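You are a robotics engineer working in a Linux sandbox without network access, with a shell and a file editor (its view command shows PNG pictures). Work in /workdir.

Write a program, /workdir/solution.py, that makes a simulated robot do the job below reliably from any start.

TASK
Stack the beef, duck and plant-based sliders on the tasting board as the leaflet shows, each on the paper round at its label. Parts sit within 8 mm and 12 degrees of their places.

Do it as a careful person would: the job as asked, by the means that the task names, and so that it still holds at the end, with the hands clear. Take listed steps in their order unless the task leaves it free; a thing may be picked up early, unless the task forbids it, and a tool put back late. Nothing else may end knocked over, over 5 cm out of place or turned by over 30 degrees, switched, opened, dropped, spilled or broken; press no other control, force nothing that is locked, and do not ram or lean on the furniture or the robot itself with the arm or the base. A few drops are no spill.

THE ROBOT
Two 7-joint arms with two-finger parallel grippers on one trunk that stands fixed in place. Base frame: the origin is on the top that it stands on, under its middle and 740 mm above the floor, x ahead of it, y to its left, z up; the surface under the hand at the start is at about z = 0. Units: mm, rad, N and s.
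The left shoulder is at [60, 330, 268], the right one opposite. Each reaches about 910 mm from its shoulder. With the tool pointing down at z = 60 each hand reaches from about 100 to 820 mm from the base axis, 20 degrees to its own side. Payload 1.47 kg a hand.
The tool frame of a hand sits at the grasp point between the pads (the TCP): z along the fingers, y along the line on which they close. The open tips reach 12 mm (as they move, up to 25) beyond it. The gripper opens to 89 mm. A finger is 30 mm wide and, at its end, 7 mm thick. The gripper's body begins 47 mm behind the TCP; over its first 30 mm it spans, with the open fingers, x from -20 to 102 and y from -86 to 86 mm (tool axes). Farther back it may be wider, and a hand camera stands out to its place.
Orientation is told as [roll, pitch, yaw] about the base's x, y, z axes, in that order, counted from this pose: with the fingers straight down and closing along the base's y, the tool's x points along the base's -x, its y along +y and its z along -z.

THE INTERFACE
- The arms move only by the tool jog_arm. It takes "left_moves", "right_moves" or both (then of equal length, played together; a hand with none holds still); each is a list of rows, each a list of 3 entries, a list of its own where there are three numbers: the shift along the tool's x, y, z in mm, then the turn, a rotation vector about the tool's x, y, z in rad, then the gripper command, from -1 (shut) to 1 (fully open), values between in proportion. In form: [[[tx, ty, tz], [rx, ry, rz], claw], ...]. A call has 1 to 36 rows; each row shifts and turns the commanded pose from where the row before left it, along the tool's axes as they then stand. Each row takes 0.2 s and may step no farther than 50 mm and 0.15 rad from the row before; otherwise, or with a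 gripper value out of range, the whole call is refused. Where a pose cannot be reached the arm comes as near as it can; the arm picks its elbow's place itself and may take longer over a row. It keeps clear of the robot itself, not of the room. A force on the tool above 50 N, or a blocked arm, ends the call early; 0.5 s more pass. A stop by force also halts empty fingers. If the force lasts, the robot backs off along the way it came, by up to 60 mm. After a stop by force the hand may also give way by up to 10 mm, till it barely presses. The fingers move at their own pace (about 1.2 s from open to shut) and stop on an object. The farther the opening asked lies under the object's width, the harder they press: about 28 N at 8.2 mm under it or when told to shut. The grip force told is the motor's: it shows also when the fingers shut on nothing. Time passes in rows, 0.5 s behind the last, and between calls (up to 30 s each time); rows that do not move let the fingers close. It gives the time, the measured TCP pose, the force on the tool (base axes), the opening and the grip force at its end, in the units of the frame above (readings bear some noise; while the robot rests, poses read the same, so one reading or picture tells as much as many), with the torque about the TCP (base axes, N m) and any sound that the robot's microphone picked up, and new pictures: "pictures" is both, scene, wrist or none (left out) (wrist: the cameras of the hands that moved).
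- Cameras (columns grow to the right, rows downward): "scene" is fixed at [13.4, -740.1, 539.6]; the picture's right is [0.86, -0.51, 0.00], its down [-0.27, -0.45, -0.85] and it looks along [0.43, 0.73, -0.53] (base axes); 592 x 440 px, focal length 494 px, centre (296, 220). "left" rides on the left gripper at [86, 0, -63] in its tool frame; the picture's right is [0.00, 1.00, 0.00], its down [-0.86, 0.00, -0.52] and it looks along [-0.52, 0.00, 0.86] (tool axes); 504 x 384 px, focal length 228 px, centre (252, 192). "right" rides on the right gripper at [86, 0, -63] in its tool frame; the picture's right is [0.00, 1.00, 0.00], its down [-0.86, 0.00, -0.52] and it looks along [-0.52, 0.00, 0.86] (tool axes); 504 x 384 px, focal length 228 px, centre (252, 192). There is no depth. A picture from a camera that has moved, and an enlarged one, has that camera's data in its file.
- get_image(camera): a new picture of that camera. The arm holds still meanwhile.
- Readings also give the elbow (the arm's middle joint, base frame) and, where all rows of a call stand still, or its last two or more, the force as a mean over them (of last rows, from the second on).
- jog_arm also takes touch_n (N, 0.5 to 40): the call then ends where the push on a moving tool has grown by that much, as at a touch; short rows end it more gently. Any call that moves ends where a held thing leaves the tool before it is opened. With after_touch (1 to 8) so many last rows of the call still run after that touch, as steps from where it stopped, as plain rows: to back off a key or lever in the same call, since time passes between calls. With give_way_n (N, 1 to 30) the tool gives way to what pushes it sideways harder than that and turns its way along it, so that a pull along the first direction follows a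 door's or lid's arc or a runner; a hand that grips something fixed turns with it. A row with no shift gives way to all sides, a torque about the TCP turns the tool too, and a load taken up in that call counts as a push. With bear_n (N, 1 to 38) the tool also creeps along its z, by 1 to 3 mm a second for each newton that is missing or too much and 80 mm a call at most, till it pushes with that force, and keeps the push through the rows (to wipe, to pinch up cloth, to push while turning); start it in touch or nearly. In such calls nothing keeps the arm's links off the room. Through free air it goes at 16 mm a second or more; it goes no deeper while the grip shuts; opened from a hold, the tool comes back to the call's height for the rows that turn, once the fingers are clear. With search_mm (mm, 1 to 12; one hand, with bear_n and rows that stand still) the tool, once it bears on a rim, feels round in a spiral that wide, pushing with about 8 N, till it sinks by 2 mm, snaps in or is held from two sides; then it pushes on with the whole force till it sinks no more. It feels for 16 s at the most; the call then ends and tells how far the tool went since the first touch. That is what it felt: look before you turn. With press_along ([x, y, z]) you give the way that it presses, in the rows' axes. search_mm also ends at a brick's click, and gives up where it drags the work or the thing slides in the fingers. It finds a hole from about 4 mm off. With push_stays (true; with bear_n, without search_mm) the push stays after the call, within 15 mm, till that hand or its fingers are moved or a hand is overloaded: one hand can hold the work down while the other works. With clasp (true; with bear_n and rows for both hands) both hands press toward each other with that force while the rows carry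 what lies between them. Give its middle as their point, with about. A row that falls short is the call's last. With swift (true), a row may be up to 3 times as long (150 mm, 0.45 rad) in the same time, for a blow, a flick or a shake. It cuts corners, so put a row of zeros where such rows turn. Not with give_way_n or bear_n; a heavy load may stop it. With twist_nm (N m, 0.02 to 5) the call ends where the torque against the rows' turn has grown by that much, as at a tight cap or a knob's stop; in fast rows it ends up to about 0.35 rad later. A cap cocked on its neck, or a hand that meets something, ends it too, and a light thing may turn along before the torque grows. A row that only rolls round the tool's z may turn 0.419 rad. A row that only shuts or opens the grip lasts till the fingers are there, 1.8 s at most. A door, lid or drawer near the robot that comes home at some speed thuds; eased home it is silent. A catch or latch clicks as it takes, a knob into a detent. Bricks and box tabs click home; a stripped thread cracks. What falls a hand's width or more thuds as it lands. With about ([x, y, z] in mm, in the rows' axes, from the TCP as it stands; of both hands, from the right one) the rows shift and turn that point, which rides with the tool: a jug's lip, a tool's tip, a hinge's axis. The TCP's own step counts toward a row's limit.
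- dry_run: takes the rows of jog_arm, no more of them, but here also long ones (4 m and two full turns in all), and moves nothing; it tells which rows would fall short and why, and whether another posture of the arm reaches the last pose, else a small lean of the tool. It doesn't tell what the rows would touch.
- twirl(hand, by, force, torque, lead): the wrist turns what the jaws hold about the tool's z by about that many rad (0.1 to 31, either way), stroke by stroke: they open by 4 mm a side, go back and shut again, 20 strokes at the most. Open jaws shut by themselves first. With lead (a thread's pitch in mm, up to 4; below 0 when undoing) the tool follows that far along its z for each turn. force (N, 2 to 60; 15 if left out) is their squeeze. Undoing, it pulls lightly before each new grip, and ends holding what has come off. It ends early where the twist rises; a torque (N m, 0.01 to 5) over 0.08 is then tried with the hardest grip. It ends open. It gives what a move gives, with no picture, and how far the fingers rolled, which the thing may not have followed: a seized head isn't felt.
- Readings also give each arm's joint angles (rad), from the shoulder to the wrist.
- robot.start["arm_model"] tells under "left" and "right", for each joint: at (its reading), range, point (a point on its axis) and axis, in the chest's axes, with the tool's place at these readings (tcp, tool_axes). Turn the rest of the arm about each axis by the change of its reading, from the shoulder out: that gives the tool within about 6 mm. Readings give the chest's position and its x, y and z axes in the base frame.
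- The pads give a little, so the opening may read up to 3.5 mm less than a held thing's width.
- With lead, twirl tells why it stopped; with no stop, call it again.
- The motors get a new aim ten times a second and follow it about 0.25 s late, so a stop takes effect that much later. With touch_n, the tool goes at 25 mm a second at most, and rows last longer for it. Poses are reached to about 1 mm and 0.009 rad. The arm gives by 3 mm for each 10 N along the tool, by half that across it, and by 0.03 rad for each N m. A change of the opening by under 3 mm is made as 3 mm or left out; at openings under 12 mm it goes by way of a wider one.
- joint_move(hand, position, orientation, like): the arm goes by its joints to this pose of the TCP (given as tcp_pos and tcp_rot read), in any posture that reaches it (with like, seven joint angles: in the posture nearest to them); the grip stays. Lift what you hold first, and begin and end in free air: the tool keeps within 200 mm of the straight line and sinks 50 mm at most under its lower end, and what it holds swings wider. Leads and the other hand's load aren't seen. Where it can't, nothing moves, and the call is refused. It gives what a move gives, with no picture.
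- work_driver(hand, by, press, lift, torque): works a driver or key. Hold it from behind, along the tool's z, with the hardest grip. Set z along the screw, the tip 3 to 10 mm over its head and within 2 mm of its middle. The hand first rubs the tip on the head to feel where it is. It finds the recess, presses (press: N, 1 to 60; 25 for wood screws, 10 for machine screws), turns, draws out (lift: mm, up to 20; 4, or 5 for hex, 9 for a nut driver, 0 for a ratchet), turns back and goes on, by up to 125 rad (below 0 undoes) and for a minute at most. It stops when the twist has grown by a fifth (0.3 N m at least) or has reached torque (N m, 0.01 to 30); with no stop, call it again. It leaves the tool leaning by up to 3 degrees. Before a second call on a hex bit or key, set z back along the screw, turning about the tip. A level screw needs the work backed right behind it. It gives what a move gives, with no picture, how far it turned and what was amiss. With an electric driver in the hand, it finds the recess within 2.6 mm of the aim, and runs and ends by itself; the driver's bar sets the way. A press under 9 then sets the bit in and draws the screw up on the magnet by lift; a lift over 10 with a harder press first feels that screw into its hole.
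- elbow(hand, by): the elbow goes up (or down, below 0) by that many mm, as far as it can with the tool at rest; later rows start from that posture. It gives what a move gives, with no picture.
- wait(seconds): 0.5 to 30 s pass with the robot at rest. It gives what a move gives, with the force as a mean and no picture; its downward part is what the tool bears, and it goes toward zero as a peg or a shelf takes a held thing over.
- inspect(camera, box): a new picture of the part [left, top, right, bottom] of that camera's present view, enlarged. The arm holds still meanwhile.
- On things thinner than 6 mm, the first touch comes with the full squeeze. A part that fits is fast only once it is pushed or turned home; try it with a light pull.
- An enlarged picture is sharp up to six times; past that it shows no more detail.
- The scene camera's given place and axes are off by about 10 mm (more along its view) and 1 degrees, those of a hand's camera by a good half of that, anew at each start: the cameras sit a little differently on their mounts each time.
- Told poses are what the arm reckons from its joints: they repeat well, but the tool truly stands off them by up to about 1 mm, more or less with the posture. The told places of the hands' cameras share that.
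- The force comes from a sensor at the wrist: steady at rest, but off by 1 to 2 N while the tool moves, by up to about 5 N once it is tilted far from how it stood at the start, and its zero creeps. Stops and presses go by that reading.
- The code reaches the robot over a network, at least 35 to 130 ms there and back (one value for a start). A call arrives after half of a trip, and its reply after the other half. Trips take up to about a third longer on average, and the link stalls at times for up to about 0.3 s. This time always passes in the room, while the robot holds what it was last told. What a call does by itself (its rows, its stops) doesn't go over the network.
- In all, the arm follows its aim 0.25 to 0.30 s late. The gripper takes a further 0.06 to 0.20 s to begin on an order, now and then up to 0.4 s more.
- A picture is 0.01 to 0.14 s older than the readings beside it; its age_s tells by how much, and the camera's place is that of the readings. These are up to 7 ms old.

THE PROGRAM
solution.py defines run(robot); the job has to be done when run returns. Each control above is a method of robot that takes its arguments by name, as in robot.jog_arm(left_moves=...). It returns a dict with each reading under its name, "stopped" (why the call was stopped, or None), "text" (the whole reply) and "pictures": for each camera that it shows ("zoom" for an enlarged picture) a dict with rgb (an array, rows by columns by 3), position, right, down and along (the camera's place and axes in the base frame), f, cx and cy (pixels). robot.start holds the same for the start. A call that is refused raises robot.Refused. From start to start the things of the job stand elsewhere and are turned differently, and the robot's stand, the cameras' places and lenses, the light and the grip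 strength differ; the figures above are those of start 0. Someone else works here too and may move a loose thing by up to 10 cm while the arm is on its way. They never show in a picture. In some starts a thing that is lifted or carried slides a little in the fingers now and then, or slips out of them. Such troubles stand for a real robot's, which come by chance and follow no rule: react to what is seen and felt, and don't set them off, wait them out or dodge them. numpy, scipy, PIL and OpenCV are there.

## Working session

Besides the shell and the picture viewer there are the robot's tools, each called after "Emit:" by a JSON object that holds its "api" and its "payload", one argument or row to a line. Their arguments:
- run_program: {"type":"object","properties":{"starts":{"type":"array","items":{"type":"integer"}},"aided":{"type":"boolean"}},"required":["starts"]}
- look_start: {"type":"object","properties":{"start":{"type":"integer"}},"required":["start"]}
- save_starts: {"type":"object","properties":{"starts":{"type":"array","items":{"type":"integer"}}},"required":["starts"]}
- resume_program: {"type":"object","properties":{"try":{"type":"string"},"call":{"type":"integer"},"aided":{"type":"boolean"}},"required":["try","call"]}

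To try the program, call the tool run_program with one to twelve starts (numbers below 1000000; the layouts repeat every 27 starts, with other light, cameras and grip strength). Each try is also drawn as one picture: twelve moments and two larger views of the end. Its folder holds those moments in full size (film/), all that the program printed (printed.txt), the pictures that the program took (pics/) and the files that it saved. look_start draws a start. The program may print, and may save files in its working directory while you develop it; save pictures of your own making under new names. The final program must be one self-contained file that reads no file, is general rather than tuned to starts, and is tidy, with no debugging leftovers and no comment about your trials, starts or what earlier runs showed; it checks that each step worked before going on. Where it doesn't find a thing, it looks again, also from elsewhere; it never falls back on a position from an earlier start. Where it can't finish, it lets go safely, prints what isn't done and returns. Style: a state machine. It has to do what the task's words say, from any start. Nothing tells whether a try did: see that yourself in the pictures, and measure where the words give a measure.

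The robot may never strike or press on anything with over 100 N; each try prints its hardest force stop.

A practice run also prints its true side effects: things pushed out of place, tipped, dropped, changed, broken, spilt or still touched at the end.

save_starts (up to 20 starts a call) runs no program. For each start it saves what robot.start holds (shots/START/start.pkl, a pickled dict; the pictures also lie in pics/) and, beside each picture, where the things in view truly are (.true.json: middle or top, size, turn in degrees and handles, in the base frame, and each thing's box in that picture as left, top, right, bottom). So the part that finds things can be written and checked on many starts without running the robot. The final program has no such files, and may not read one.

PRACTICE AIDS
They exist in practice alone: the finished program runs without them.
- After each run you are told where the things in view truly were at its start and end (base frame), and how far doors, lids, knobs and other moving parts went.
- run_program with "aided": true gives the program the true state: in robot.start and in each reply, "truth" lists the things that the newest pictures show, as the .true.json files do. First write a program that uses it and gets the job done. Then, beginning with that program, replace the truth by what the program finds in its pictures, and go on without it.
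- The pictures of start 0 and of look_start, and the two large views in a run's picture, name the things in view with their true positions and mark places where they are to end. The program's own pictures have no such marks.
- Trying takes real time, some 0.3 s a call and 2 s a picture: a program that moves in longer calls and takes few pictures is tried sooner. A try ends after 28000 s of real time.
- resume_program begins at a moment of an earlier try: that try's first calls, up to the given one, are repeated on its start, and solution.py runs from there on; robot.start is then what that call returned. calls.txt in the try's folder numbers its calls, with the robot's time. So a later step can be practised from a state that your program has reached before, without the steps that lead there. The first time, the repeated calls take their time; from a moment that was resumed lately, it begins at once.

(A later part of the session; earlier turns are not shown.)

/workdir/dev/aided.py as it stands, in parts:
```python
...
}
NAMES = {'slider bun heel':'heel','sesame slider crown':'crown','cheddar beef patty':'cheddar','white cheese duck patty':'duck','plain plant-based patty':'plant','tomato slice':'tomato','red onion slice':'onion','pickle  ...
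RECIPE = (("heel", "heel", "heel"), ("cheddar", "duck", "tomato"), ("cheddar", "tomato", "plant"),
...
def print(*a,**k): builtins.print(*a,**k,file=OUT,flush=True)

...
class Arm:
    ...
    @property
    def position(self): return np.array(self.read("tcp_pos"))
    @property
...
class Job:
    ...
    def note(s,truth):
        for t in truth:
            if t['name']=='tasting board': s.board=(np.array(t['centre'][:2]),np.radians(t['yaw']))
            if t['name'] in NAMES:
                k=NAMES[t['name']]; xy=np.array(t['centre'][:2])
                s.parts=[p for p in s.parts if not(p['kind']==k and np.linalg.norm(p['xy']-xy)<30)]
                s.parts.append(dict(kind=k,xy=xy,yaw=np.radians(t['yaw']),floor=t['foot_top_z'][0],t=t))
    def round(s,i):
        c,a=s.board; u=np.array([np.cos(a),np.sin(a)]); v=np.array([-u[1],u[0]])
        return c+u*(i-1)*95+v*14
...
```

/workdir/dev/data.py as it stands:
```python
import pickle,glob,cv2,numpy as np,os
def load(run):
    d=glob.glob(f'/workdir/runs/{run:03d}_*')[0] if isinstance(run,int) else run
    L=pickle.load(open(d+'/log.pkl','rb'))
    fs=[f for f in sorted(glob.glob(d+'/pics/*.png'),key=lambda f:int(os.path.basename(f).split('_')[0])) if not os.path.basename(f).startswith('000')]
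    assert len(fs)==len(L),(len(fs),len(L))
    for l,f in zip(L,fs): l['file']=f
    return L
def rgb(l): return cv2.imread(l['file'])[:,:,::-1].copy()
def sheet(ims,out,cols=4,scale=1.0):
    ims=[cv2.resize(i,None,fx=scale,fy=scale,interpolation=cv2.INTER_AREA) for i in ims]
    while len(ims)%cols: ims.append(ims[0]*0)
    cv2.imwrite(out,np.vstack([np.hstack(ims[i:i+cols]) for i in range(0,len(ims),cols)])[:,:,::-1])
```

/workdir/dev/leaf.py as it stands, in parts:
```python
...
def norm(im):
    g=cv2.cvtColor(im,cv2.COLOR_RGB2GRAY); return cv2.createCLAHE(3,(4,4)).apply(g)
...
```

View /workdir/view/a.png

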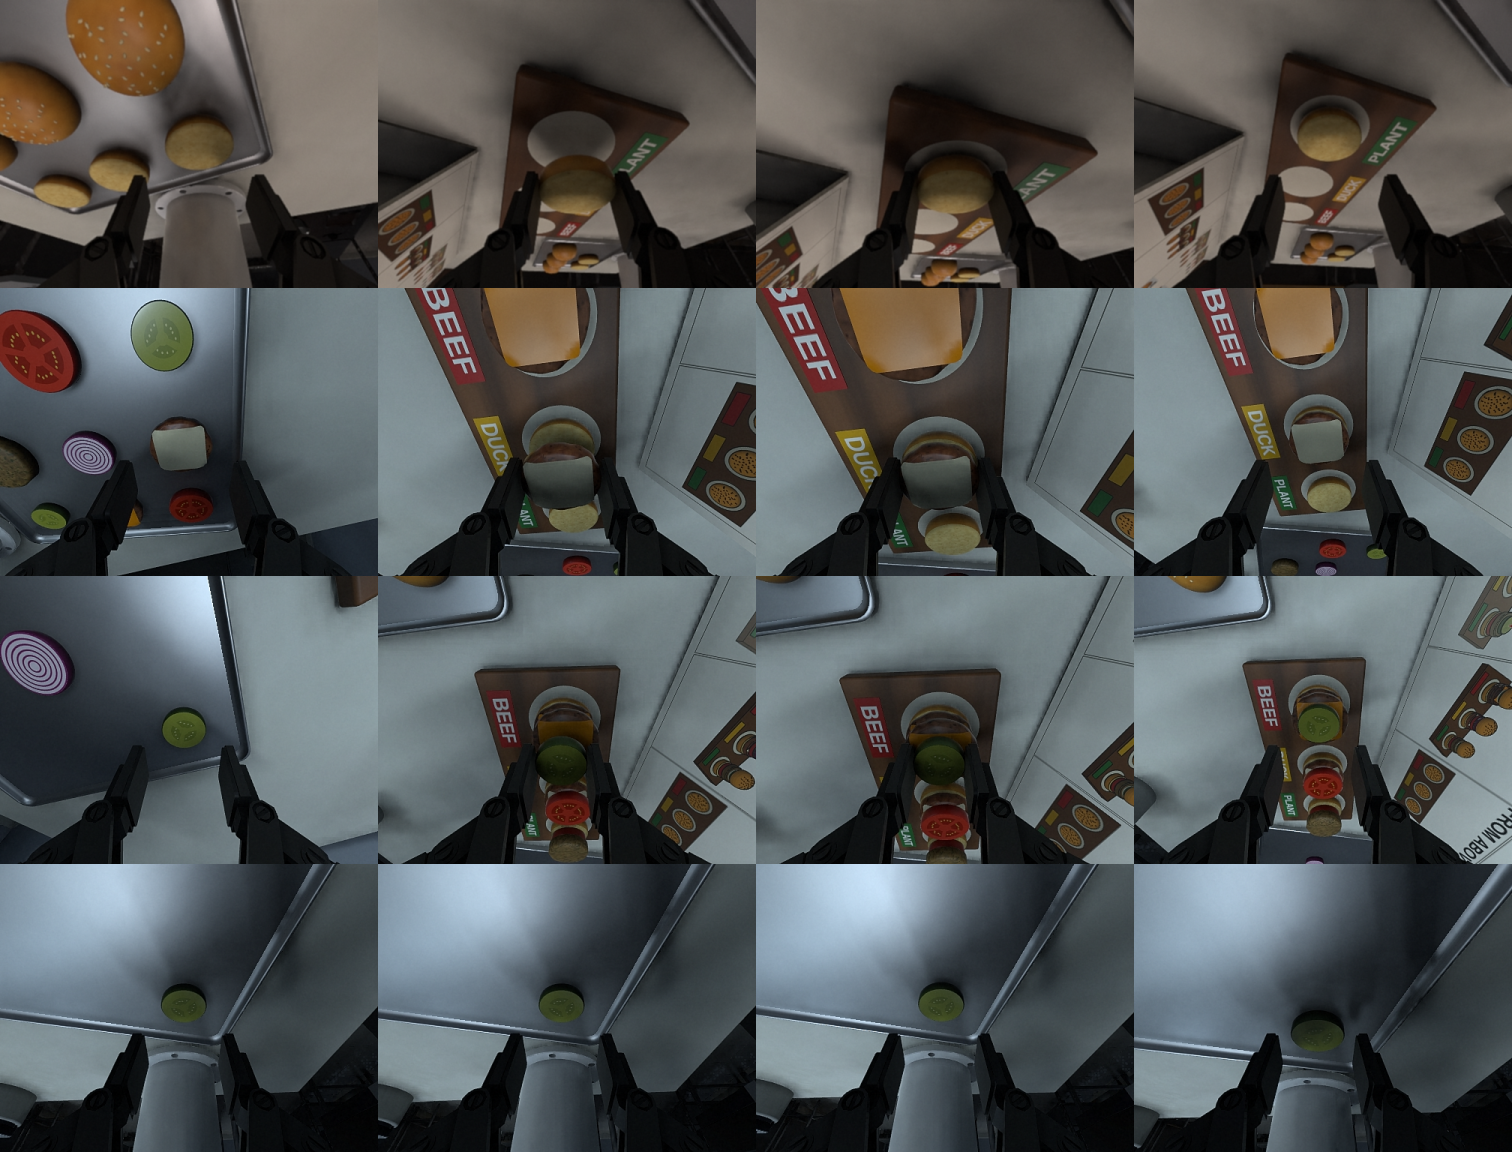

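```bash
cd /workdir; cat > dev/bundle0.py <<'E'
import sys; sys.path.insert(0,'/workdir/dev')
from data import *
from scipy.optimize import least_squares
from scipy.spatial.transform import Rotation as Ro
np.set_printoptions(precision=2,suppress=True,linewidth=200)
def camof(l,c=np.zeros(8)):
    k=l['cam']; R=np.array([k['right'],k['down'],k['along']]).T; p=np.array(k['position'])
    return p+R@c[:3], R@Ro.from_rotvec(c[3:6]/100).as_matrix(), k['f']*(1+c[6]/100),k['cx'],k['cy'],c[7]/100
def proj(cam,P):
    p,R,f,cx,cy,k=cam; q=(P-p)@R; u=q[...,:2]/q[...,2:]
    return u*f+[cx-.5,cy-.5]
def back(cam,uv,z):
    p,R,f,cx,cy,k=cam; u=(uv-[cx-.5,cy-.5])/f; u=u*(1+k*(u**2).sum(-1,keepdims=True))
    d=np.concatenate([u,np.ones_like(u[...,:1])],-1)@R.T
    return p[:2]+d[...,:2]*((z-p[2])/d[...,2:])
def rounds(b,g):
    u=np.array([np.cos(b[2]),np.sin(b[2])]); v=np.array([-u[1],u[0]])
    return np.array([b[:2]+u*(i-1)*g[0]+v*14 for i in range(3)])
def edges(l,cam,c):
    im=cv2.GaussianBlur(rgb(l).astype(np.float32).mean(2),(0,0),0.6)
    a=np.arange(48)*np.pi/24; r=np.arange(24,48,0.25)
    P=np.zeros((48,len(r),3)); P[...,0]=c[0]+np.cos(a)[:,None]*r; P[...,1]=c[1]+np.sin(a)[:,None]*r; P[...,2]=16
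    uv=proj(cam,P).astype(np.float32)
    ok=((uv>1)&(uv<[502,382])).all((1,2))&~((uv[...,1]>235)&(abs(uv[...,0]-252)>65)).any(1)
    s=cv2.remap(im,uv[...,0],uv[...,1],cv2.INTER_LINEAR)
    from scipy.ndimage import gaussian_filter1d
    g=-gaussian_filter1d(s,3,axis=1,order=1); i=g.argmax(1)
    ok&=(i>2)&(i<len(r)-3)
    return uv[np.arange(48),i][ok]
if __name__=='__main__':
  for run in sorted(glob.glob('/workdir/runs/013_*'))+['/workdir/runs/012_start0']:
    L=load(run); tb=[t for l in L[:12] for t in l['truth'] if t['name']=='tasting board'][0]
    for side in('left','right'):
        V=[l for l in L[:12] if l['side']==side and (l['tag']=='calib' or len(sys.argv)>2)]
        x=np.r_[tb['centre'][:2],np.radians(tb['yaw']),np.zeros(8),95,36.]
        free=np.array([1]*9+[int(sys.argv[1])]*2+[1,1],bool)
        for it in range(3):
            E=[[edges(l,camof(l,x[3:11]),c) for c in rounds(x[:3],x[11:])] for l in V]
            def res(y):
                z=x.copy(); z[free]=y
                return np.concatenate([np.linalg.norm(back(camof(l,z[3:11]),e,16)-c,axis=1)-z[12] for l,ee in zip(V,E) for e,c in zip(ee,rounds(z[:3],z[11:])) if len(e)>10]+[z[3:6]/20,z[6:9]/4])
            s=least_squares(res,x[free],loss='cauchy',f_scale=0.5); x[free]=s.x
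        u=np.array([np.cos(x[2]),np.sin(x[2])]); d=x[:2]-tb['centre'][:2]
        print(run[-7:],side[0],'du,dv',np.array([d@u,d@[-u[1],u[0]]]),'dyaw %.1f'%(np.degrees(x[2])-tb['yaw']),'cam',x[3:11],'geom',x[11:],'med %.2f'%np.median(abs(s.fun)))
E
python3 dev/bundle0.py 0; python3 dev/bundle0.py 1 all
```

```text
start14 l du,dv [-0.61 -0.88] dyaw 1.2 cam [ 3.6  -2.21  5.93  0.56  1.26 -2.45  0.    0.  ] geom [95.12 36.17] med 0.10
start14 r du,dv [-0.54  0.73] dyaw 0.1 cam [-1.53  1.31  9.17  0.27 -1.28 -0.27  0.    0.  ] geom [94.71 36.02] med 0.06
start16 l du,dv [-0.91 -0.39] dyaw 1.2 cam [-8.18  1.28 -1.74  1.22  1.3  -0.99  0.    0.  ] geom [94.74 36.2 ] med 0.03
start16 r du,dv [0.84 0.36] dyaw -0.2 cam [ 4.59  1.47 -3.83  1.09 -0.17  0.2   0.    0.  ] geom [95.24 36.14] med 0.12
_start2 l du,dv [-0.22 -0.15] dyaw 1.2 cam [-5.62 -1.08  9.47 -0.09  0.67 -0.69  0.    0.  ] geom [95.08 36.16] med 0.12
_start2 r du,dv [-1.54 -0.64] dyaw -0.3 cam [-5.28 -0.53  2.62 -0.26 -0.88  0.99  0.    0.  ] geom [95.1 36.1] med 0.11
start21 l du,dv [0.94 0.13] dyaw -0.8 cam [-5.01 -1.67 17.67 -0.06 -0.44  2.43  0.    0.  ] geom [94.9  36.16] med 0.15
start21 r du,dv [1.26 0.88] dyaw -0.8 cam [ 1.56  1.5  -4.75  0.3  -1.66  3.53  0.    0.  ] geom [95.21 36.27] med 0.02
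start25 l du,dv [-0.65  0.25] dyaw -0.4 cam [ 2.56 -1.4  -9.07 -0.72  1.26  0.13  0.    0.  ] geom [94.92 36.03] med 0.05
start25 r du,dv [0.08 0.3 ] dyaw -0.8 cam [-4.05 -3.   -2.5   0.56 -1.1  -0.39  0.    0.  ] geom [95.24 36.28] med 0.07
start35 l du,dv [-0.12 -0.25] dyaw 0.1 cam [ 0.62  3.57  3.99 -0.4   0.08  0.78  0.    0.  ] geom [95.09 36.11] med 0.11
start35 r du,dv [ 0.09 -0.5 ] dyaw -0.6 cam [ 8.9  -5.47  0.73  0.26  0.3  -0.04  0.    0.  ] geom [95.05 36.09] med 0.12
start39 l du,dv [ 0.39 -0.4 ] dyaw 1.0 cam [-4.24 -3.06  8.41  0.64  1.25 -1.76  0.    0.  ] geom [95.56 36.39] med 0.12
start39 r du,dv [ 0.14 -0.04] dyaw 0.1 cam [-4.53 -2.55  2.93  0.57 -0.82 -0.59  0.    0.  ] geom [95.27 36.33] med 0.08
_start4 l du,dv [-0.41  0.21] dyaw 1.4 cam [-3.56 -8.78 -2.3  -0.48  0.73 -2.25  0.    0.  ] geom [95.14 36.26] med 0.03
_start4 r du,dv [0.57 0.07] dyaw -0.6 cam [ 3.41  3.01 -1.    0.59 -1.85  0.58  0.    0.  ] geom [94.77 36.04] med 0.04
_start5 l du,dv [0.29 0.29] dyaw 1.9 cam [-3.49  0.33  5.87 -0.07  1.27 -3.02  0.    0.  ] geom [95.35 36.25] med 0.02
_start5 r du,dv [ 0.48 -1.56] dyaw -0.5 cam [ 0.57 -2.3  -0.41  0.06 -0.06  0.76  0.    0.  ] geom [95.18 36.2 ] med 0.09
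_start9 l du,dv [-0.65 -0.04] dyaw -0.8 cam [-0.91  1.02 -7.27 -0.42 -0.49  0.59  0.    0.  ] geom [95.33 36.33] med 0.06
_start9 r du,dv [-0.35 -0.48] dyaw -1.7 cam [ 3.45  1.65  1.38  0.88 -1.24  1.48  0.    0.  ] geom [94.96 36.32] med 0.11
_start0 l du,dv [-0.33  0.38] dyaw 3.1 cam [-0.46 -2.06 -8.26  0.2   2.28 -4.46  0.    0.  ] geom [95.15 36.25] med 0.01
_start0 r du,dv [ 1.11 -1.2 ] dyaw -3.3 cam [ 5.65  2.88 -8.47  1.42 -2.74  6.64  0.    0.  ] geom [96.72 36.87] med 0.13
start14 l du,dv [-0.59 -0.45] dyaw -0.0 cam [ 5.69 -2.78  5.19  0.41  0.16 -0.59  0.63 -0.15] geom [94.81 36.06] med 0.08
start14 r du,dv [-0.58  0.69] dyaw 0.1 cam [-1.02  1.03  8.2   0.14 -1.48 -0.37  0.31  0.19] geom [94.89 36.12] med 0.12
start16 l du,dv [-0.57 -0.46] dyaw 0.3 cam [-6.52  0.81 -3.11  1.13  0.44  0.39  0.57 -0.07] geom [94.69 36.23] med 0.05
start16 r du,dv [0.7  0.25] dyaw 0.1 cam [ 3.84  1.22 -4.56  1.03  0.18 -0.25  0.43 -0.05] geom [95.07 36.08] med 0.11
_start2 l du,dv [-0.34 -0.39] dyaw 0.5 cam [-4.46 -1.33  9.28 -0.09  0.04  0.43  0.24  0.03] geom [94.91 36.08] med 0.11
_start2 r du,dv [-1.62 -0.44] dyaw 0.4 cam [-6.53 -0.63  2.59 -0.26 -0.24 -0.02  0.25  0.12] geom [94.9  36.06] med 0.06
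start21 l du,dv [0.48 0.15] dyaw 0.6 cam [-5.83 -1.06 17.31  0.02  0.22  0.22 -0.05 -0.03] geom [95.12 36.34] med 0.20
start21 r du,dv [0.72 0.65] dyaw 0.8 cam [-1.26  0.65 -5.33  0.11 -0.23  1.26  0.51 -0.31] geom [94.84 36.13] med 0.11
start25 l du,dv [-0.57  0.18] dyaw -0.2 cam [ 2.06 -1.14 -8.94 -0.64  1.49 -0.14 -0.16  0.11] geom [95.04 36.07] med 0.08
start25 r du,dv [0.26 0.39] dyaw -0.3 cam [-5.25 -3.52 -2.89  0.37 -0.54 -1.1   0.31  0.  ] geom [95.09 36.25] med 0.02
start35 l du,dv [ 0.11 -0.24] dyaw -0.4 cam [ 1.32  2.97  3.14 -0.62 -0.33  1.64  0.42  0.19] geom [95.07 36.12] med 0.13
start35 r du,dv [ 0.05 -0.5 ] dyaw -0.5 cam [ 8.78 -5.48 -0.14  0.27  0.36 -0.14  0.32 -0.17] geom [95.08 36.09] med 0.11
start39 l du,dv [ 0.47 -0.2 ] dyaw 0.3 cam [-4.19 -2.8   8.2   0.9   1.15 -0.48  0.6  -0.33] geom [95.01 36.24] med 0.24
start39 r du,dv [ 0.23 -0.21] dyaw 0.4 cam [-5.19 -2.7   1.98  0.53 -0.49 -1.09  0.75 -0.09] geom [94.96 36.21] med 0.05
_start4 l du,dv [-0.19  0.45] dyaw 0.4 cam [-1.7  -9.15 -3.13 -0.52 -0.14 -0.89  0.59 -0.18] geom [94.86 36.14] med 0.12
_start4 r du,dv [ 0.45 -0.26] dyaw 0.4 cam [ 2.08  2.53 -2.01  0.46 -1.07 -0.92  0.26  0.09] geom [94.92 36.14] med 0.13
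_start5 l du,dv [ 0.2  -0.57] dyaw -0.0 cam [ 0.01 -1.28  5.2  -0.54 -0.58 -0.19  0.4   0.18] geom [95.17 36.22] med 0.18
_start5 r du,dv [ 0.42 -1.32] dyaw 0.1 cam [-0.34 -2.69 -0.4  -0.05  0.44 -0.18  0.01  0.33] geom [95.25 36.22] med 0.09
_start9 l du,dv [-0.76 -0.18] dyaw -0.2 cam [-1.65  0.64 -7.49 -0.58 -0.04 -0.3   0.35 -0.32] geom [95.   36.23] med 0.07
_start9 r du,dv [-0.79 -0.6 ] dyaw -0.3 cam [ 1.    1.13  0.54  0.78  0.07 -0.63  0.23  0.22] geom [95.09 36.38] med 0.12
_start0 l du,dv [-0.38 -1.02] dyaw -0.7 cam [ 6.49 -3.68 -8.49 -0.19 -1.16  1.19  0.31  0.09] geom [94.9  36.14] med 0.13
_start0 r du,dv [ 0.12 -0.19] dyaw 1.1 cam [-3.42  0.78 -7.57  1.13  1.62  0.28  1.15 -0.65] geom [95.09 36.23] med 0.21
```

```bash
cd /workdir; cat > dev/cal.py <<'E'
import sys; sys.path.insert(0,'/workdir/dev')
from bundle0 import *
RUNS=sorted(glob.glob('/workdir/runs/013_*'))+['/workdir/runs/012_start0']
NAMES = {'slider bun heel':'heel','sesame slider crown':'crown','cheddar beef patty':'cheddar','white cheese duck patty':'duck','plain plant-based patty':'plant','tomato slice':'tomato','red onion slice':'onion','pickle slice':'pickle'}
if __name__=='__main__':
  out={}
  for run in RUNS:
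    L=load(run); tb=[t for l in L[:12] for t in l['truth'] if t['name']=='tasting board'][0]
    V=L[:12]
    x=np.r_[tb['centre'][:2],np.radians(tb['yaw']),np.zeros(12)]
    C=lambda z,s:np.r_[z[3:9] if s=='left' else z[9:15],0,0]
    for it in range(3):
        E=[[edges(l,camof(l,C(x,l['side'])),c) for c in rounds(x[:3],[95])] for l in V]
        def res(z):
            return np.concatenate([np.linalg.norm(back(camof(l,C(z,l['side'])),e,16)-c,axis=1)-36.1 for l,ee in zip(V,E) for e,c in zip(ee,rounds(z[:3],[95])) if len(e)>10]+[z[3:]/np.tile([6,6,6,.7,.7,.7],2)])
        s=least_squares(res,x,loss='cauchy',f_scale=0.5); x=s.x
    white={}
    for side in('left','right'):
        w=[]
        for l in V:
            if l['side']!=side or l['tag']!='calib': continue
            cam=camof(l,C(x,side)); im=rgb(l)
            for c in rounds(x[:3],[95]):
                uv=proj(cam,np.r_[c,16]).round().astype(int)
                if 3<uv[0]<500 and 3<uv[1]<380: w.append(im[uv[1]-2:uv[1]+3,uv[0]-2:uv[0]+3].reshape(-1,3).mean(0))
        white[side]=np.percentile(w,70,axis=0)
    out[run]=dict(board=x[:3],left=C(x,'left'),right=C(x,'right'),white=white)
    print(run[-7:],x[:2]-tb['centre'][:2],'%.1f'%(np.degrees(x[2])-tb['yaw']),x[3:9],x[9:],white['left'].round(),white['right'].round(),'%.2f'%np.median(abs(s.fun)))
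  pickle.dump(out,open('/workdir/dev/cal.pkl','wb'))
E
python3 dev/cal.py
cat > /tmp/a.py <<'E'
import sys; sys.path.insert(0,'/workdir/dev')
from cal import *
CAL=pickle.load(open('/workdir/dev/cal.pkl','rb'))
kinds=list(NAMES.values()); rows=[]
rng=np.random.default_rng(0)
for run in RUNS:
    L=load(run); c=CAL[run]; row=[]
    for k in kinds:
      for tag in ('survey','pre'):
        best=None
        for l in L:
            if l['tag']!=tag: continue
            cam=camof(l,c[l['side']])
            for t in l['truth']:
                if NAMES.get(t['name'])!=k: continue
                P=np.r_[t['centre'][:2],t['foot_top_z'][1]]; uv=proj(cam,P)
                if not(30<uv[0]<470 and 30<uv[1]<240): continue
                sc=np.linalg.norm(uv-[252,190]) if tag=='pre' else np.linalg.norm(P[:2]-cam[0][:2])
                if best is None or sc<best[0]: best=(sc,l,cam,P)
        if best is None: row.append(np.zeros((90,90,3),np.uint8)); continue
        _,l,cam,P=best
        g=np.stack(np.meshgrid(np.arange(-45,45),np.arange(45,-45,-1),[0]),-1)[:,:,0]+P
        uv=proj(cam,g).astype(np.float32)
        row.append(np.clip(cv2.remap(rgb(l),uv[...,0],uv[...,1],1)/c['white'][l['side']]*210,0,255).astype(np.uint8))
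    rows+=row
sheet(rows,'/workdir/view/a.png',cols=16,scale=1.0)
E
python3 /tmp/a.py
```

```text
start14 [ 0.55 -0.35] 0.0 [ 5.59 -3.08  6.22  0.44  0.24 -0.53] [-0.56  0.67  8.42  0.12 -1.6  -0.31] [169. 156. 139.] [157. 151. 135.] 0.17
start16 [-0.01 -0.21] 0.2 [-7.01  0.7  -2.13  1.28  0.48  0.61] [ 3.71  1.   -3.53  1.07  0.2  -0.43] [143. 131. 118.] [129. 142. 142.] 0.33
_start2 [-0.83 -0.53] 0.4 [-4.24 -1.5   9.66 -0.11  0.08  0.52] [-6.3  -0.49  2.81 -0.21 -0.1   0.01] [169. 159. 148.] [167. 157. 146.] 0.16
start21 [ 0.45 -0.7 ] 0.7 [-6.15 -1.12 17.28  0.05  0.21  0.25] [-1.18  0.17 -3.97 -0.07 -0.35  1.35] [172. 172. 162.] [184. 182. 168.] 0.17
start25 [-0.3  -0.19] -0.3 [ 2.34 -1.19 -9.2  -0.74  1.43 -0.14] [-5.33 -3.36 -1.64  0.35 -0.48 -1.06] [123. 121. 110.] [134. 132. 122.] 0.16
start35 [-0.39 -0.06] -0.5 [ 1.37  3.18  4.23 -0.54 -0.32  1.66] [ 8.92 -5.49  0.72  0.26  0.35 -0.18] [158. 150. 131.] [159. 155. 139.] 0.13
start39 [-0.29  0.2 ] 0.3 [-4.2  -2.51 10.03  1.04  1.11 -0.47] [-4.84 -2.67  3.84  0.56 -0.68 -1.01] [140. 136. 124.] [153. 149. 138.] 0.15
_start4 [-0.05 -0.18] 0.4 [-1.15 -8.97 -1.59 -0.49 -0.28 -0.79] [ 2.15  2.98 -1.47  0.55 -0.97 -0.9 ] [152. 150. 139.] [145. 147. 133.] 0.16
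_start5 [ 0.14 -1.01] -0.0 [-0.06 -1.44  6.22 -0.47 -0.57 -0.17] [-0.12 -3.01 -0.34 -0.07  0.31 -0.17] [130. 128. 118.] [133. 133. 124.] 0.16
_start9 [-0.24  0.83] -0.2 [-1.52  0.75 -6.07 -0.54 -0.02 -0.29] [ 1.33  1.39  1.49  0.9  -0.   -0.69] [192. 196. 188.] [180. 174. 160.] 0.15
_start0 [-0.11 -0.22] 1.1 [ 2.3  -2.15 -8.01  0.32  0.74 -1.26] [-3.23  0.09 -3.96  0.95  1.54  0.23] [141. 137. 123.] [161. 156. 143.] 0.15
```

View /workdir/view/a.png

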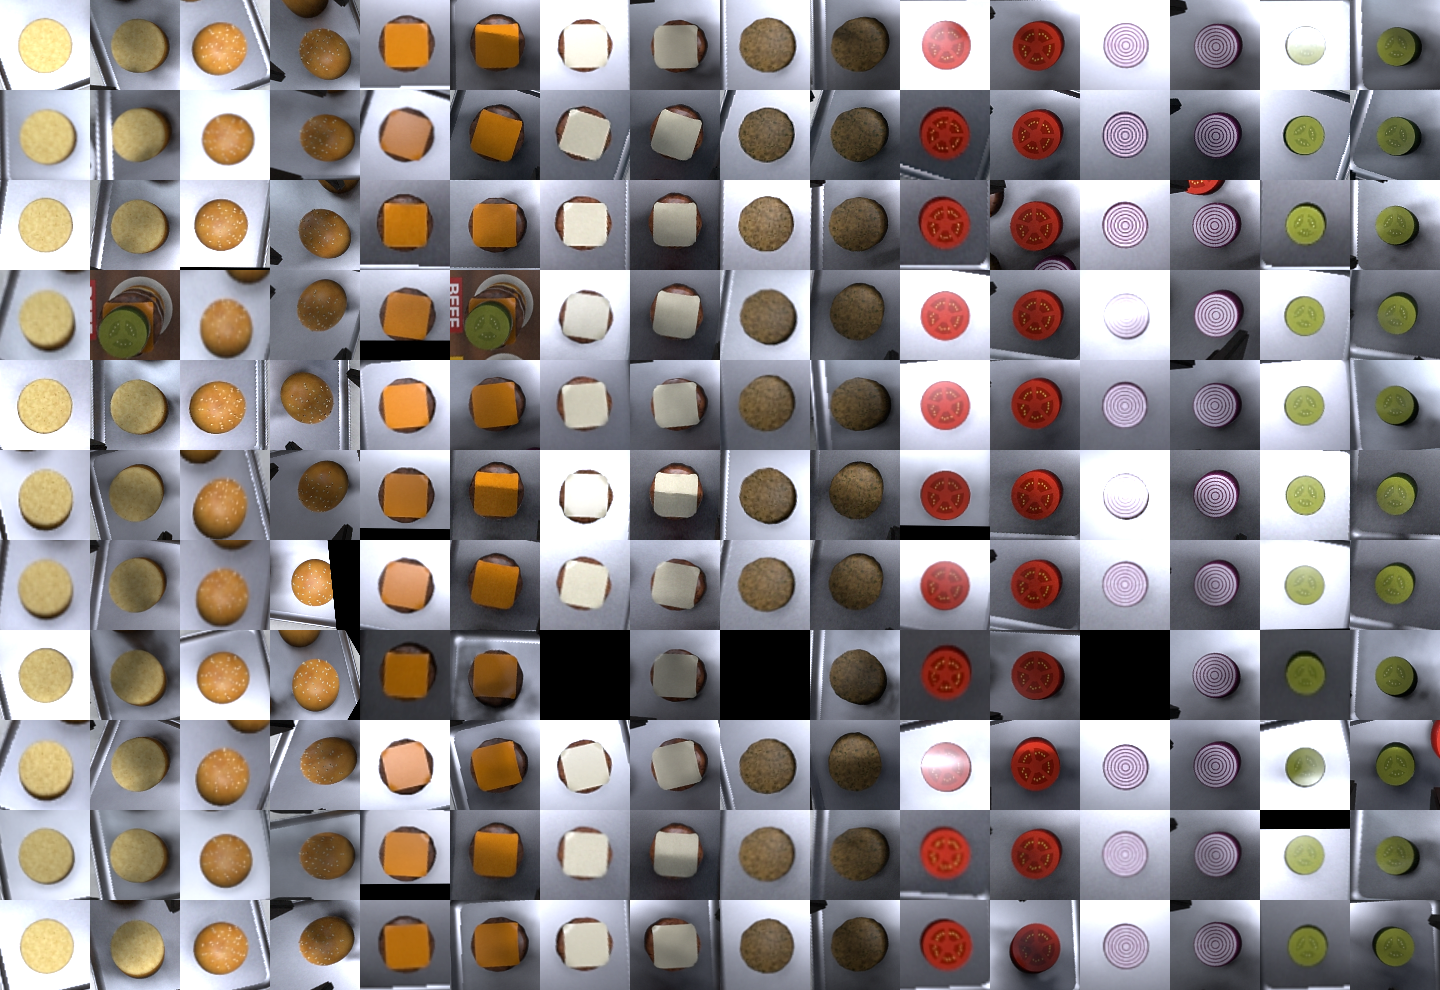

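```bash
cd /workdir; cat > /tmp/a.py <<'E'
import sys; sys.path.insert(0,'/workdir/dev')
from cal import *
from collections import defaultdict
CAL=pickle.load(open('/workdir/dev/cal.pkl','rb'))
S=defaultdict(list)
a=np.arange(32)*np.pi/16; U=np.c_[np.cos(a),np.sin(a),0*a]
def feat(c):
    c=c+0.03
    return np.stack([np.log(c[...,0]/c[...,1]),np.log(c[...,1]/c[...,2]),np.log(c.mean(-1))],-1)
for run in RUNS:
    L=load(run); c=CAL[run]
    for l in L:
        if l['tag'] not in('survey','pre','placed','over'): continue
        cam=camof(l,c[l['side']]); im=cv2.GaussianBlur(rgb(l).astype(np.float32),(0,0),1.0)/c['white'][l['side']].astype(np.float32)
        def samp(P):
            uv=proj(cam,P).astype(np.float32).reshape(1,-1,2); return cv2.remap(im,uv[...,0],uv[...,1],1)[0]
        for t in l['truth']:
            k=NAMES.get(t['name'])
            if not k or t['tilt']>5: continue
            P=np.r_[t['centre'][:2],t['foot_top_z'][1]]; uv=proj(cam,P); r=t['size'][0]/2
            own=np.linalg.norm(P[:2]-l['pos'][:2])<25 and k==l.get('kind') and (l['tag']=='pre' or abs(l['pos'][2]-P[2])<(70 if l['tag']=='placed' else 25))
            if l['tag'] in('placed','over'):
                if not own or t['foot_top_z'][0]<l.get('top',0)-1: continue
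            elif t['foot_top_z'][0]>6 or not(40<uv[0]<460 and 40<uv[1]<225): continue
            v=P-cam[0]; ang=np.degrees(np.arctan2(np.hypot(*v[:2]),-v[2]))
            tag=l['tag'] if l['tag'] in('placed','over') else 'steep' if ang<17 else 'slant'
            if k=='crown': P[2]-=4
            S[k,tag].append(np.median(feat(samp(np.vstack([P+U*r*q for q in(.2,.4,.6)]))),0))
            if tag=='slant':
                if k in('cheddar','duck'):
                    y=np.radians(t['yaw'])+np.arange(4)*np.pi/2
                    S[k,'rim'].append(np.median(feat(samp(P+np.c_[np.cos(y),np.sin(y),0*y]*(r-3.5)-[0,0,2])),0))
                S['~tray',tag].append(np.median(feat(samp(P*[1,1,0]+[0,0,4]+U*(r+10))),0))
                if ang>35 and l['tag']=='pre':
                    d=-v*[1,1,0]/np.hypot(*v[:2]); S[k,'side'].append(feat(samp(P*[1,1,0]+d*r+[0,0,8]))[0])
        if l['tag']=='survey' :
            b=c['board']; u=np.array([np.cos(b[2]),np.sin(b[2]),0]); w=np.array([-u[1],u[0],0]); P=np.r_[b[:2],16]
            uv=proj(cam,P)
            if 100<uv[0]<400 and 100<uv[1]<225:
                S['~board','s'].append(np.median(feat(samp(P+w*57+u*np.linspace(-60,60,9)[:,None])),0))
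                for i in range(3): S['~label',str(i)].append(np.median(feat(samp(P-w*54+u*((i-1)*95+np.linspace(-20,20,9))[:,None])),0))
                S['~table','s'].append(np.median(feat(samp(P-w*85+u*np.linspace(-60,60,9)[:,None]-[0,0,16])),0))
for k in sorted(S):
    X=np.array(S[k]); p=np.percentile(X,[2,50,98],axis=0)
    print('%-8s %-7s %4d'%(*k,len(X)),'rg',p[:,0],'gb',p[:,1],'lum',p[:,2],'hue',np.percentile(np.degrees(np.arctan2(X[:,1],X[:,0])),[2,50,98]).round())
E
python3 /tmp/a.py
```

```text
cheddar  over      21 rg [0.36 0.46 0.48] gb [0.43 1.18 1.51] lum [-1.56 -1.27 -0.96] hue [50. 69. 73.]
cheddar  placed    21 rg [0.45 0.47 0.48] gb [1.03 1.41 1.81] lum [-1.04 -0.9  -0.63] hue [67. 72. 75.]
cheddar  rim       68 rg [0.3  0.36 0.44] gb [0.13 0.23 0.49] lum [-1.64 -1.13 -0.77] hue [22. 33. 51.]
cheddar  side      33 rg [-0.05  0.11  0.35] gb [-0.1  -0.02  0.17] lum [-2.75 -2.   -1.13] hue [-168.  -20.   26.]
cheddar  slant     68 rg [0.32 0.47 0.49] gb [0.34 1.42 2.19] lum [-1.08 -0.72 -0.2 ] hue [45. 72. 77.]
cheddar  steep      3 rg [0.29 0.33 0.35] gb [0.25 0.31 0.36] lum [-0.33 -0.25 -0.11] hue [40. 43. 46.]
crown    over      33 rg [0.25 0.28 0.37] gb [0.31 0.41 0.66] lum [-1.84 -1.4  -1.02] hue [51. 56. 61.]
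crown    placed    32 rg [0.29 0.32 0.35] gb [0.45 0.55 0.72] lum [-1.1  -0.84 -0.56] hue [57. 59. 64.]
crown    side      17 rg [0.05 0.22 0.34] gb [-0.02  0.17  0.49] lum [-1.96 -1.48 -0.74] hue [-19.  43.  56.]
crown    slant     54 rg [0.3  0.33 0.35] gb [0.46 0.54 0.67] lum [-1.02 -0.41 -0.2 ] hue [56. 59. 63.]
crown    steep     18 rg [0.3  0.32 0.34] gb [0.45 0.49 0.56] lum [-0.57 -0.35 -0.26] hue [56. 57. 59.]
duck     over      11 rg [-0.01  0.01  0.02] gb [0.03 0.07 0.09] lum [-1.02 -0.82 -0.55] hue [67. 77. 96.]
duck     placed    11 rg [0.01 0.02 0.02] gb [0.07 0.09 0.09] lum [-0.5  -0.4  -0.21] hue [73. 77. 83.]
duck     rim       29 rg [0.19 0.26 0.35] gb [0.09 0.14 0.22] lum [-1.19 -0.93 -0.49] hue [22. 30. 37.]
duck     side      19 rg [0.01 0.31 0.45] gb [-0.08  0.12  0.23] lum [-1.78 -1.56 -1.27] hue [-81.  20.  28.]
duck     slant     29 rg [0.01 0.02 0.03] gb [0.06 0.09 0.1 ] lum [-0.55 -0.19  0.15] hue [71. 75. 82.]
duck     steep      6 rg [0.01 0.02 0.02] gb [0.02 0.05 0.08] lum [0.05 0.09 0.24] hue [71. 75. 77.]
heel     over      33 rg [0.1  0.11 0.12] gb [0.37 0.4  0.45] lum [-1.42 -1.02 -0.62] hue [74. 75. 76.]
heel     placed    33 rg [0.1  0.11 0.12] gb [0.37 0.39 0.42] lum [-0.8  -0.54 -0.32] hue [73. 74. 75.]
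heel     side      31 rg [0.01 0.07 0.24] gb [-0.06  0.01  0.18] lum [-1.87 -1.31 -0.63] hue [-82.   5.  37.]
heel     slant     57 rg [0.09 0.11 0.11] gb [0.37 0.38 0.4 ] lum [-0.75 -0.31  0.03] hue [73. 74. 76.]
heel     steep      8 rg [0.1  0.1  0.11] gb [0.37 0.39 0.39] lum [-0.16 -0.03  0.09] hue [74. 75. 76.]
onion    over      10 rg [0.04 0.09 0.13] gb [-0.21 -0.16 -0.15] lum [-1.2  -1.01 -0.77] hue [-74. -61. -54.]
onion    placed    10 rg [0.07 0.09 0.12] gb [-0.18 -0.16 -0.14] lum [-0.55 -0.47 -0.37] hue [-64. -59. -56.]
onion    side      60 rg [0.14 0.49 0.76] gb [-0.63 -0.38 -0.19] lum [-2.69 -1.98 -1.57] hue [-58. -39. -34.]
onion    slant     75 rg [0.07 0.11 0.13] gb [-0.18 -0.16 -0.13] lum [-0.63 -0.28  0.09] hue [-65. -57. -53.]
onion    steep     15 rg [0.02 0.09 0.12] gb [-0.17 -0.15 -0.1 ] lum [-0.18 -0.01  0.38] hue [-79. -60. -55.]
pickle   over      20 rg [-0.1  -0.06 -0.04] gb [0.25 0.62 0.95] lum [-1.92 -1.52 -1.17] hue [ 94.  95. 104.]
pickle   placed    18 rg [-0.08 -0.06 -0.05] gb [0.65 0.79 0.91] lum [-1.34 -0.9  -0.69] hue [94. 95. 95.]
pickle   side      47 rg [-0.33 -0.15 -0.04] gb [-0.04  0.19  0.46] lum [-2.77 -2.05 -1.32] hue [-174.  125.  159.]
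pickle   slant     89 rg [-0.09 -0.06 -0.05] gb [0.46 0.82 0.92] lum [-1.18 -0.7  -0.38] hue [93. 94. 98.]
pickle   steep     11 rg [-0.06 -0.05 -0.03] gb [0.09 0.42 0.67] lum [-0.45 -0.29  0.13] hue [ 95.  96. 122.]
plant    over      11 rg [0.17 0.2  0.22] gb [0.33 0.39 0.49] lum [-1.9  -1.84 -1.51] hue [59. 63. 67.]
plant    placed    11 rg [0.18 0.19 0.21] gb [0.32 0.36 0.49] lum [-1.38 -1.17 -0.93] hue [60. 62. 67.]
plant    side      17 rg [-0.01  0.12  0.25] gb [-0.07  0.15  0.46] lum [-2.59 -2.   -1.08] hue [-80.  52.  88.]
plant    slant     31 rg [0.16 0.19 0.21] gb [0.25 0.36 0.44] lum [-1.52 -0.99 -0.65] hue [57. 63. 65.]
plant    steep     12 rg [0.16 0.18 0.18] gb [0.29 0.3  0.32] lum [-1.39 -1.22 -0.62] hue [59. 60. 61.]
tomato   over      19 rg [0.39 1.04 1.35] gb [-0.02  0.17  0.31] lum [-2.07 -1.67 -1.21] hue [-3.  9. 14.]
tomato   placed    19 rg [1.05 1.21 1.32] gb [0.14 0.35 0.49] lum [-1.42 -1.18 -0.92] hue [ 7. 17. 20.]
tomato   side      68 rg [0.08 0.48 1.2 ] gb [-0.14 -0.07  0.04] lum [-2.62 -1.65 -0.93] hue [-48. -11.   2.]
tomato   slant     98 rg [0.54 1.2  1.39] gb [-0.02  0.34  0.62] lum [-1.41 -0.98 -0.31] hue [-2. 16. 25.]
tomato   steep     11 rg [0.22 0.76 1.05] gb [-0.06  0.05  0.14] lum [-0.87 -0.44  0.05] hue [-18.   4.   8.]
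~board   s         16 rg [0.19 0.23 0.27] gb [0.06 0.11 0.16] lum [-1.09 -0.94 -0.75] hue [17. 24. 32.]
~label   0         16 rg [0.28 0.38 0.53] gb [-0.06 -0.03 -0.01] lum [-0.48 -0.36 -0.16] hue [-7. -4. -2.]
~label   1         16 rg [0.14 0.16 0.19] gb [0.24 0.39 0.52] lum [-0.35 -0.21  0.04] hue [60. 68. 70.]
~label   2         16 rg [-0.44 -0.27 -0.16] gb [0.14 0.24 0.38] lum [-0.87 -0.63 -0.41] hue [130. 141. 146.]
~table   s         16 rg [-0.02 -0.01 -0.  ] gb [-0.04 -0.03 -0.02] lum [-0.17 -0.08  0.14] hue [-117. -110.  -94.]
~tray    slant    501 rg [-0.05 -0.02  0.02] gb [-0.11 -0.09 -0.07] lum [-1.27 -0.52  0.19] hue [-115. -102.  -79.]
```

```bash
cd /workdir; cat > /tmp/a.py <<'E'
import sys; sys.path.insert(0,'/workdir/dev')
from cal import *
import json
for s in range(27):
    T={}
    for f in glob.glob(f'shots/{s}/pics/*.true.json'):
        j=json.load(open(f))
        j=j if isinstance(j,list) else j.get('things',j)
        for t in j: T[t['name'],tuple(t.get('centre',t.get('top')))]=t
    g=lambda n:[t for t in T.values() if t['name']==n]
    fmt=lambda n:' '.join('%4d'%v for v in (*g(n)[0].get('centre',g(n)[0].get('top'))[:2],g(n)[0]['yaw'])) if g(n) else '      -       '
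    P=np.array([t['centre'][:2] for t in T.values() if t['name'] in NAMES])
    print('%2d'%s,'board',fmt('tasting board'),'| leaf',fmt('leaflet'),'| fill',fmt('shallow filling pan'),'| bun',fmt('shallow bun pan'),'| parts',len(P),P.min(0),P.max(0))
for n in('leaflet','shallow filling pan','shallow bun pan'):
    print(g(n))
st=pickle.load(open('shots/0/start.pkl','rb')); print(st['arm_model']['left']); print(st.keys())
E
python3 /tmp/a.py
cat > /tmp/b.py <<'E'
import sys; sys.path.insert(0,'/workdir/dev')
from cal import *
CAL=pickle.load(open('/workdir/dev/cal.pkl','rb'))
def tip(w): return float(np.interp(w,[30,40,50,56,65,75,89],[25,24.4,23,21.9,20.2,17.5,12.4]))
ims=[]
for run in RUNS[3],RUNS[9]:
  L=load(run); c=CAL[run]
  for w in (89,66,37):
    l=min([l for l in L if l['side']=='right' or run==RUNS[3] and w>50 and l['side']=='left'],key=lambda l:abs(l['width']-w)); w=l['width']
    cam=camof(l,c[l['side']]); im=(np.clip((rgb(l)/255)**0.5,0,1)*255).astype(np.uint8)
    t=tip(w)
    for sg in(1,-1):
        pts=np.array([[x,sg*(w/2+y),t-z] for x in(-15,15) for y,z in((0,0),(7,0),(0,45),(20,45))])
        uv=proj(cam,pts@l['axes'].T+l['pos'])
        cv2.polylines(im,[cv2.convexHull(uv.astype(np.int32))],True,(0,255,0),1)
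    ims.append(im)
sheet(ims,'/workdir/view/a.png',cols=3)
E
python3 /tmp/b.py
```

```text
 0 board  334   68  -11 | leaf       -        | fill       -        | bun       -        | parts 15 [ 245. -367.] [423. 446.]
 1 board  285  -43  -95 | leaf       -        | fill       -        | bun       -        | parts 15 [ 202. -490.] [418. 406.]
 2 board  243  -64    6 | leaf       -        | fill       -        | bun       -        | parts 15 [ 230. -393.] [402. 341.]
 3 board  331    1  -56 | leaf       -        | fill       -        | bun       -        | parts 15 [ 211. -410.] [408. 447.]
 4 board  265 -167 -161 | leaf       -        | fill       -        | bun       -        | parts 15 [ 155. -634.] [380. 262.]
 5 board  308  238   -8 | leaf       -        | fill       -        | bun       -        | parts 15 [ 163. -136.] [418. 606.]
 6 board  245   55  -37 | leaf       -        | fill       -        | bun       -        | parts 15 [ 203. -358.] [382. 487.]
 7 board  275  -22   28 | leaf       -        | fill       -        | bun       -        | parts 15 [ 213. -433.] [437. 398.]
 8 board  296  203  -93 | leaf       -        | fill       -        | bun       -        | parts 15 [ 158. -198.] [384. 641.]
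 9 board  277   45 -103 | leaf       -        | fill       -        | bun       -        | parts 15 [ 182. -389.] [368. 495.]
10 board  320   18  -91 | leaf       -        | fill       -        | bun       -        | parts 15 [ 231. -389.] [411. 432.]
11 board  265   16 -141 | leaf       -        | fill       -        | bun       -        | parts 15 [ 225. -411.] [415. 444.]
12 board  310  219 -178 | leaf       -        | fill       -        | bun       -        | parts 15 [ 152. -155.] [373. 613.]
13 board  293   57 -102 | leaf       -        | fill       -        | bun       -        | parts 15 [ 206. -342.] [423. 500.]
14 board  315   52  161 | leaf       -        | fill       -        | bun       -        | parts 15 [ 184. -341.] [400. 452.]
15 board  361   55  -83 | leaf       -        | fill       -        | bun       -        | parts 15 [ 203. -388.] [430. 479.]
16 board  338   47  -93 | leaf       -        | fill       -        | bun       -        | parts 15 [ 176. -402.] [410. 455.]
17 board  267   -1 -144 | leaf       -        | fill       -        | bun       -        | parts 15 [ 224. -425.] [416. 438.]
18 board  272   67    2 | leaf  608  -69  -94 | fill       -        | bun       -        | parts 14 [ 204. -289.] [424. 438.]
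19 board  249    7   87 | leaf       -        | fill       -        | bun       -        | parts 15 [ 242. -412.] [432. 413.]
20 board  285   11  129 | leaf       -        | fill  318 -322  -92 | bun       -        | parts 14 [ 213. -410.] [407. 440.]
21 board  379  216  -90 | leaf       -        | fill       -        | bun       -        | parts 15 [ 166. -212.] [360. 646.]
22 board  319  105  -19 | leaf       -        | fill       -        | bun       -        | parts 15 [ 241. -338.] [416. 499.]
23 board  271    7 -130 | leaf       -        | fill       -        | bun       -        | parts 15 [ 192. -442.] [396. 442.]
24 board  259   -9  -90 | leaf       -        | fill       -        | bun       -        | parts 15 [ 187. -440.] [390. 459.]
25 board  379   -1   98 | leaf       -        | fill       -        | bun       -        | parts 15 [ 181. -420.] [431. 439.]
26 board  323   13  -92 | leaf       -        | fill       -        | bun       -        | parts 15 [ 219. -417.] [420. 439.]
[]
[]
[]
{'at': [0.48171, -0.06999, 0.05323, 1.98933, 0.00401, 1.22156, -2.61154], 'range': [[-3.05433, 3.05433], [-2.02458, 2.05949], [-3.05433, 3.05433], [-0.05236, 3.15905], [-3.05433, 3.05433], [-1.65806, 3.10669], [-3.05433, 3.05433]], 'point': [[60.0, 330.0, 0.0], [60.0, 330.0, 0.0], [41.8, 339.5, 292.3], [86.9, 312.8, 296.0], [386.7, 135.4, 251.8], [386.7, 135.4, 251.8], [452.2, 96.7, 154.9]], 'axis': [[0.0, 0.0, -1.0], [0.4633, 0.8862, 0.0], [0.062, -0.0324, -0.9976], [0.5097, 0.8604, 0.0037], [-0.8093, 0.4779, 0.3416], [0.5085, 0.8611, -0.0001], [-0.0004, 0.0004, 1.0]], 'slides': [False, False, False, False, False, False, False], 'tcp': [452.3, 96.6, 5.1], 'tool_axes': [[-1.0, 0.0034, -0.0004], [0.0034, 1.0, -0.0004], [0.0004, -0.0004, -1.0]]}
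dict_keys(['stopped', 'text', 'clock', 'left_tcp_pos', 'left_tcp_rot', 'left_contact_force', 'left_torque', 'left_grip_width', 'left_finger_force', 'left_joint angles', 'left_elbow', 'right_tcp_pos', 'right_tcp_rot', 'right_contact_force', 'right_torque', 'right_grip_width', 'right_finger_force', 'right_joint angles', 'right_elbow', 'chest position', 'chest axes', 'pictures', 'arm_model'])
```

View /workdir/view/a.png

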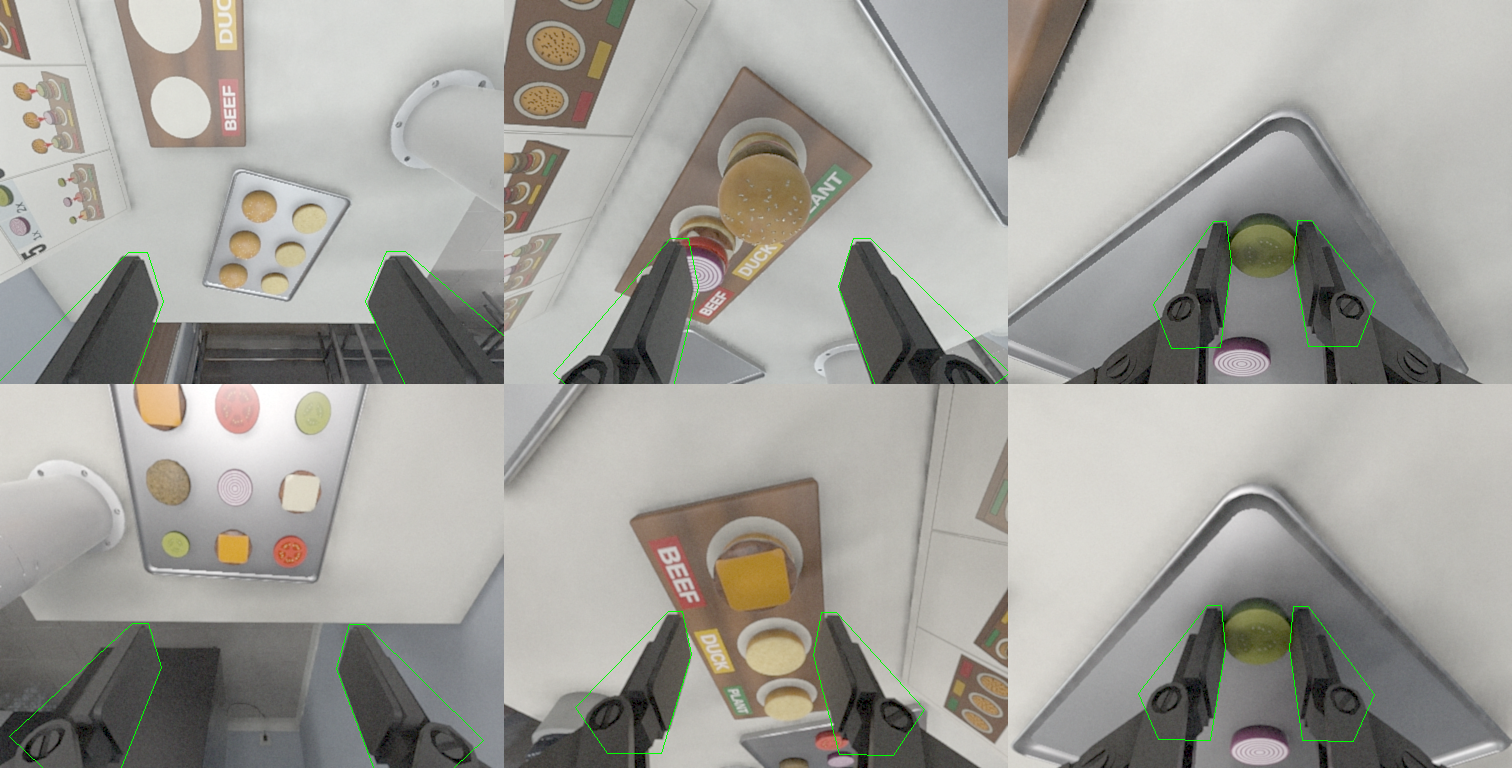

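```bash
cd /workdir; cat > /tmp/a.py <<'E'
import sys; sys.path.insert(0,'/workdir/dev')
from cal import *
CAL=pickle.load(open('/workdir/dev/cal.pkl','rb'))
rows=[]
seen={}
for run in RUNS:
    for l in load(run):
        for t in l['truth']:
            if 'pan' in t['name'] or t['name']=='leaflet' or t['name'] in NAMES: seen.setdefault(t['name'],set()).add(tuple(t.get('size',())))
print(seen)
for run in (RUNS[0],RUNS[5],RUNS[9]):
    L=load(run); c=CAL[run]
    for k,tag in (('cheddar','pre'),('cheddar','placed'),('duck','pre'),('duck','placed'),('crown','pre'),('plant','placed')):
        l=[l for l in L if l['tag']==tag and l['kind']==k][-1]
        cam=camof(l,c[l['side']])
        t=min([t for t in l['truth'] if NAMES.get(t['name'])==k],key=lambda t:np.linalg.norm(t['centre']-l['pos']))
        P=np.r_[t['centre'][:2],t['foot_top_z'][1]]; y=np.radians(t['yaw'])
        if k=='crown': P[2]=t['foot_top_z'][0]+6
        R=Ro.from_euler('z',y).as_matrix()
        g=(np.stack(np.meshgrid(np.arange(-125,125)/3,np.arange(125,-125,-1)/3,[0]),-1)[:,:,0])@R.T+P
        uv=proj(cam,g).astype(np.float32)
        im=(np.clip(cv2.remap(rgb(l),uv[...,0],uv[...,1],1)/c['white'][l['side']]*1.3,0,1)**.8*255).astype(np.uint8)
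        cv2.circle(im,(125,125),int(t['size'][0]*1.5),(0,255,0),1)
        if k in('cheddar','duck'): cv2.rectangle(im,(125-63,125-63),(125+63,125+63),(0,255,255),1)
        rows.append(im)
sheet(rows,'/workdir/view/a.png',cols=6,scale=1.0)
E
python3 /tmp/a.py
```

```text
{'slider bun heel': {(56.0, 56.0, 16.0)}, 'cheddar beef patty': {(56.0, 56.0, 11.0)}, 'pickle slice': {(40.0, 40.0, 9.0)}, 'sesame slider crown': {(56.0, 53.0, 28.0)}, 'white cheese duck patty': {(54.0, 54.0, 13.0)}, 'tomato slice': {(50.0, 50.0, 10.0)}, 'red onion slice': {(46.0, 46.0, 9.0)}, 'plain plant-based patty': {(55.0, 55.0, 14.0)}, 'shallow bun pan': {(280.0, 195.0, 11.0)}, 'shallow filling pan': {(280.0, 280.0, 11.0)}, 'leaflet': {(420.0, 193.0, 265.0)}}
```

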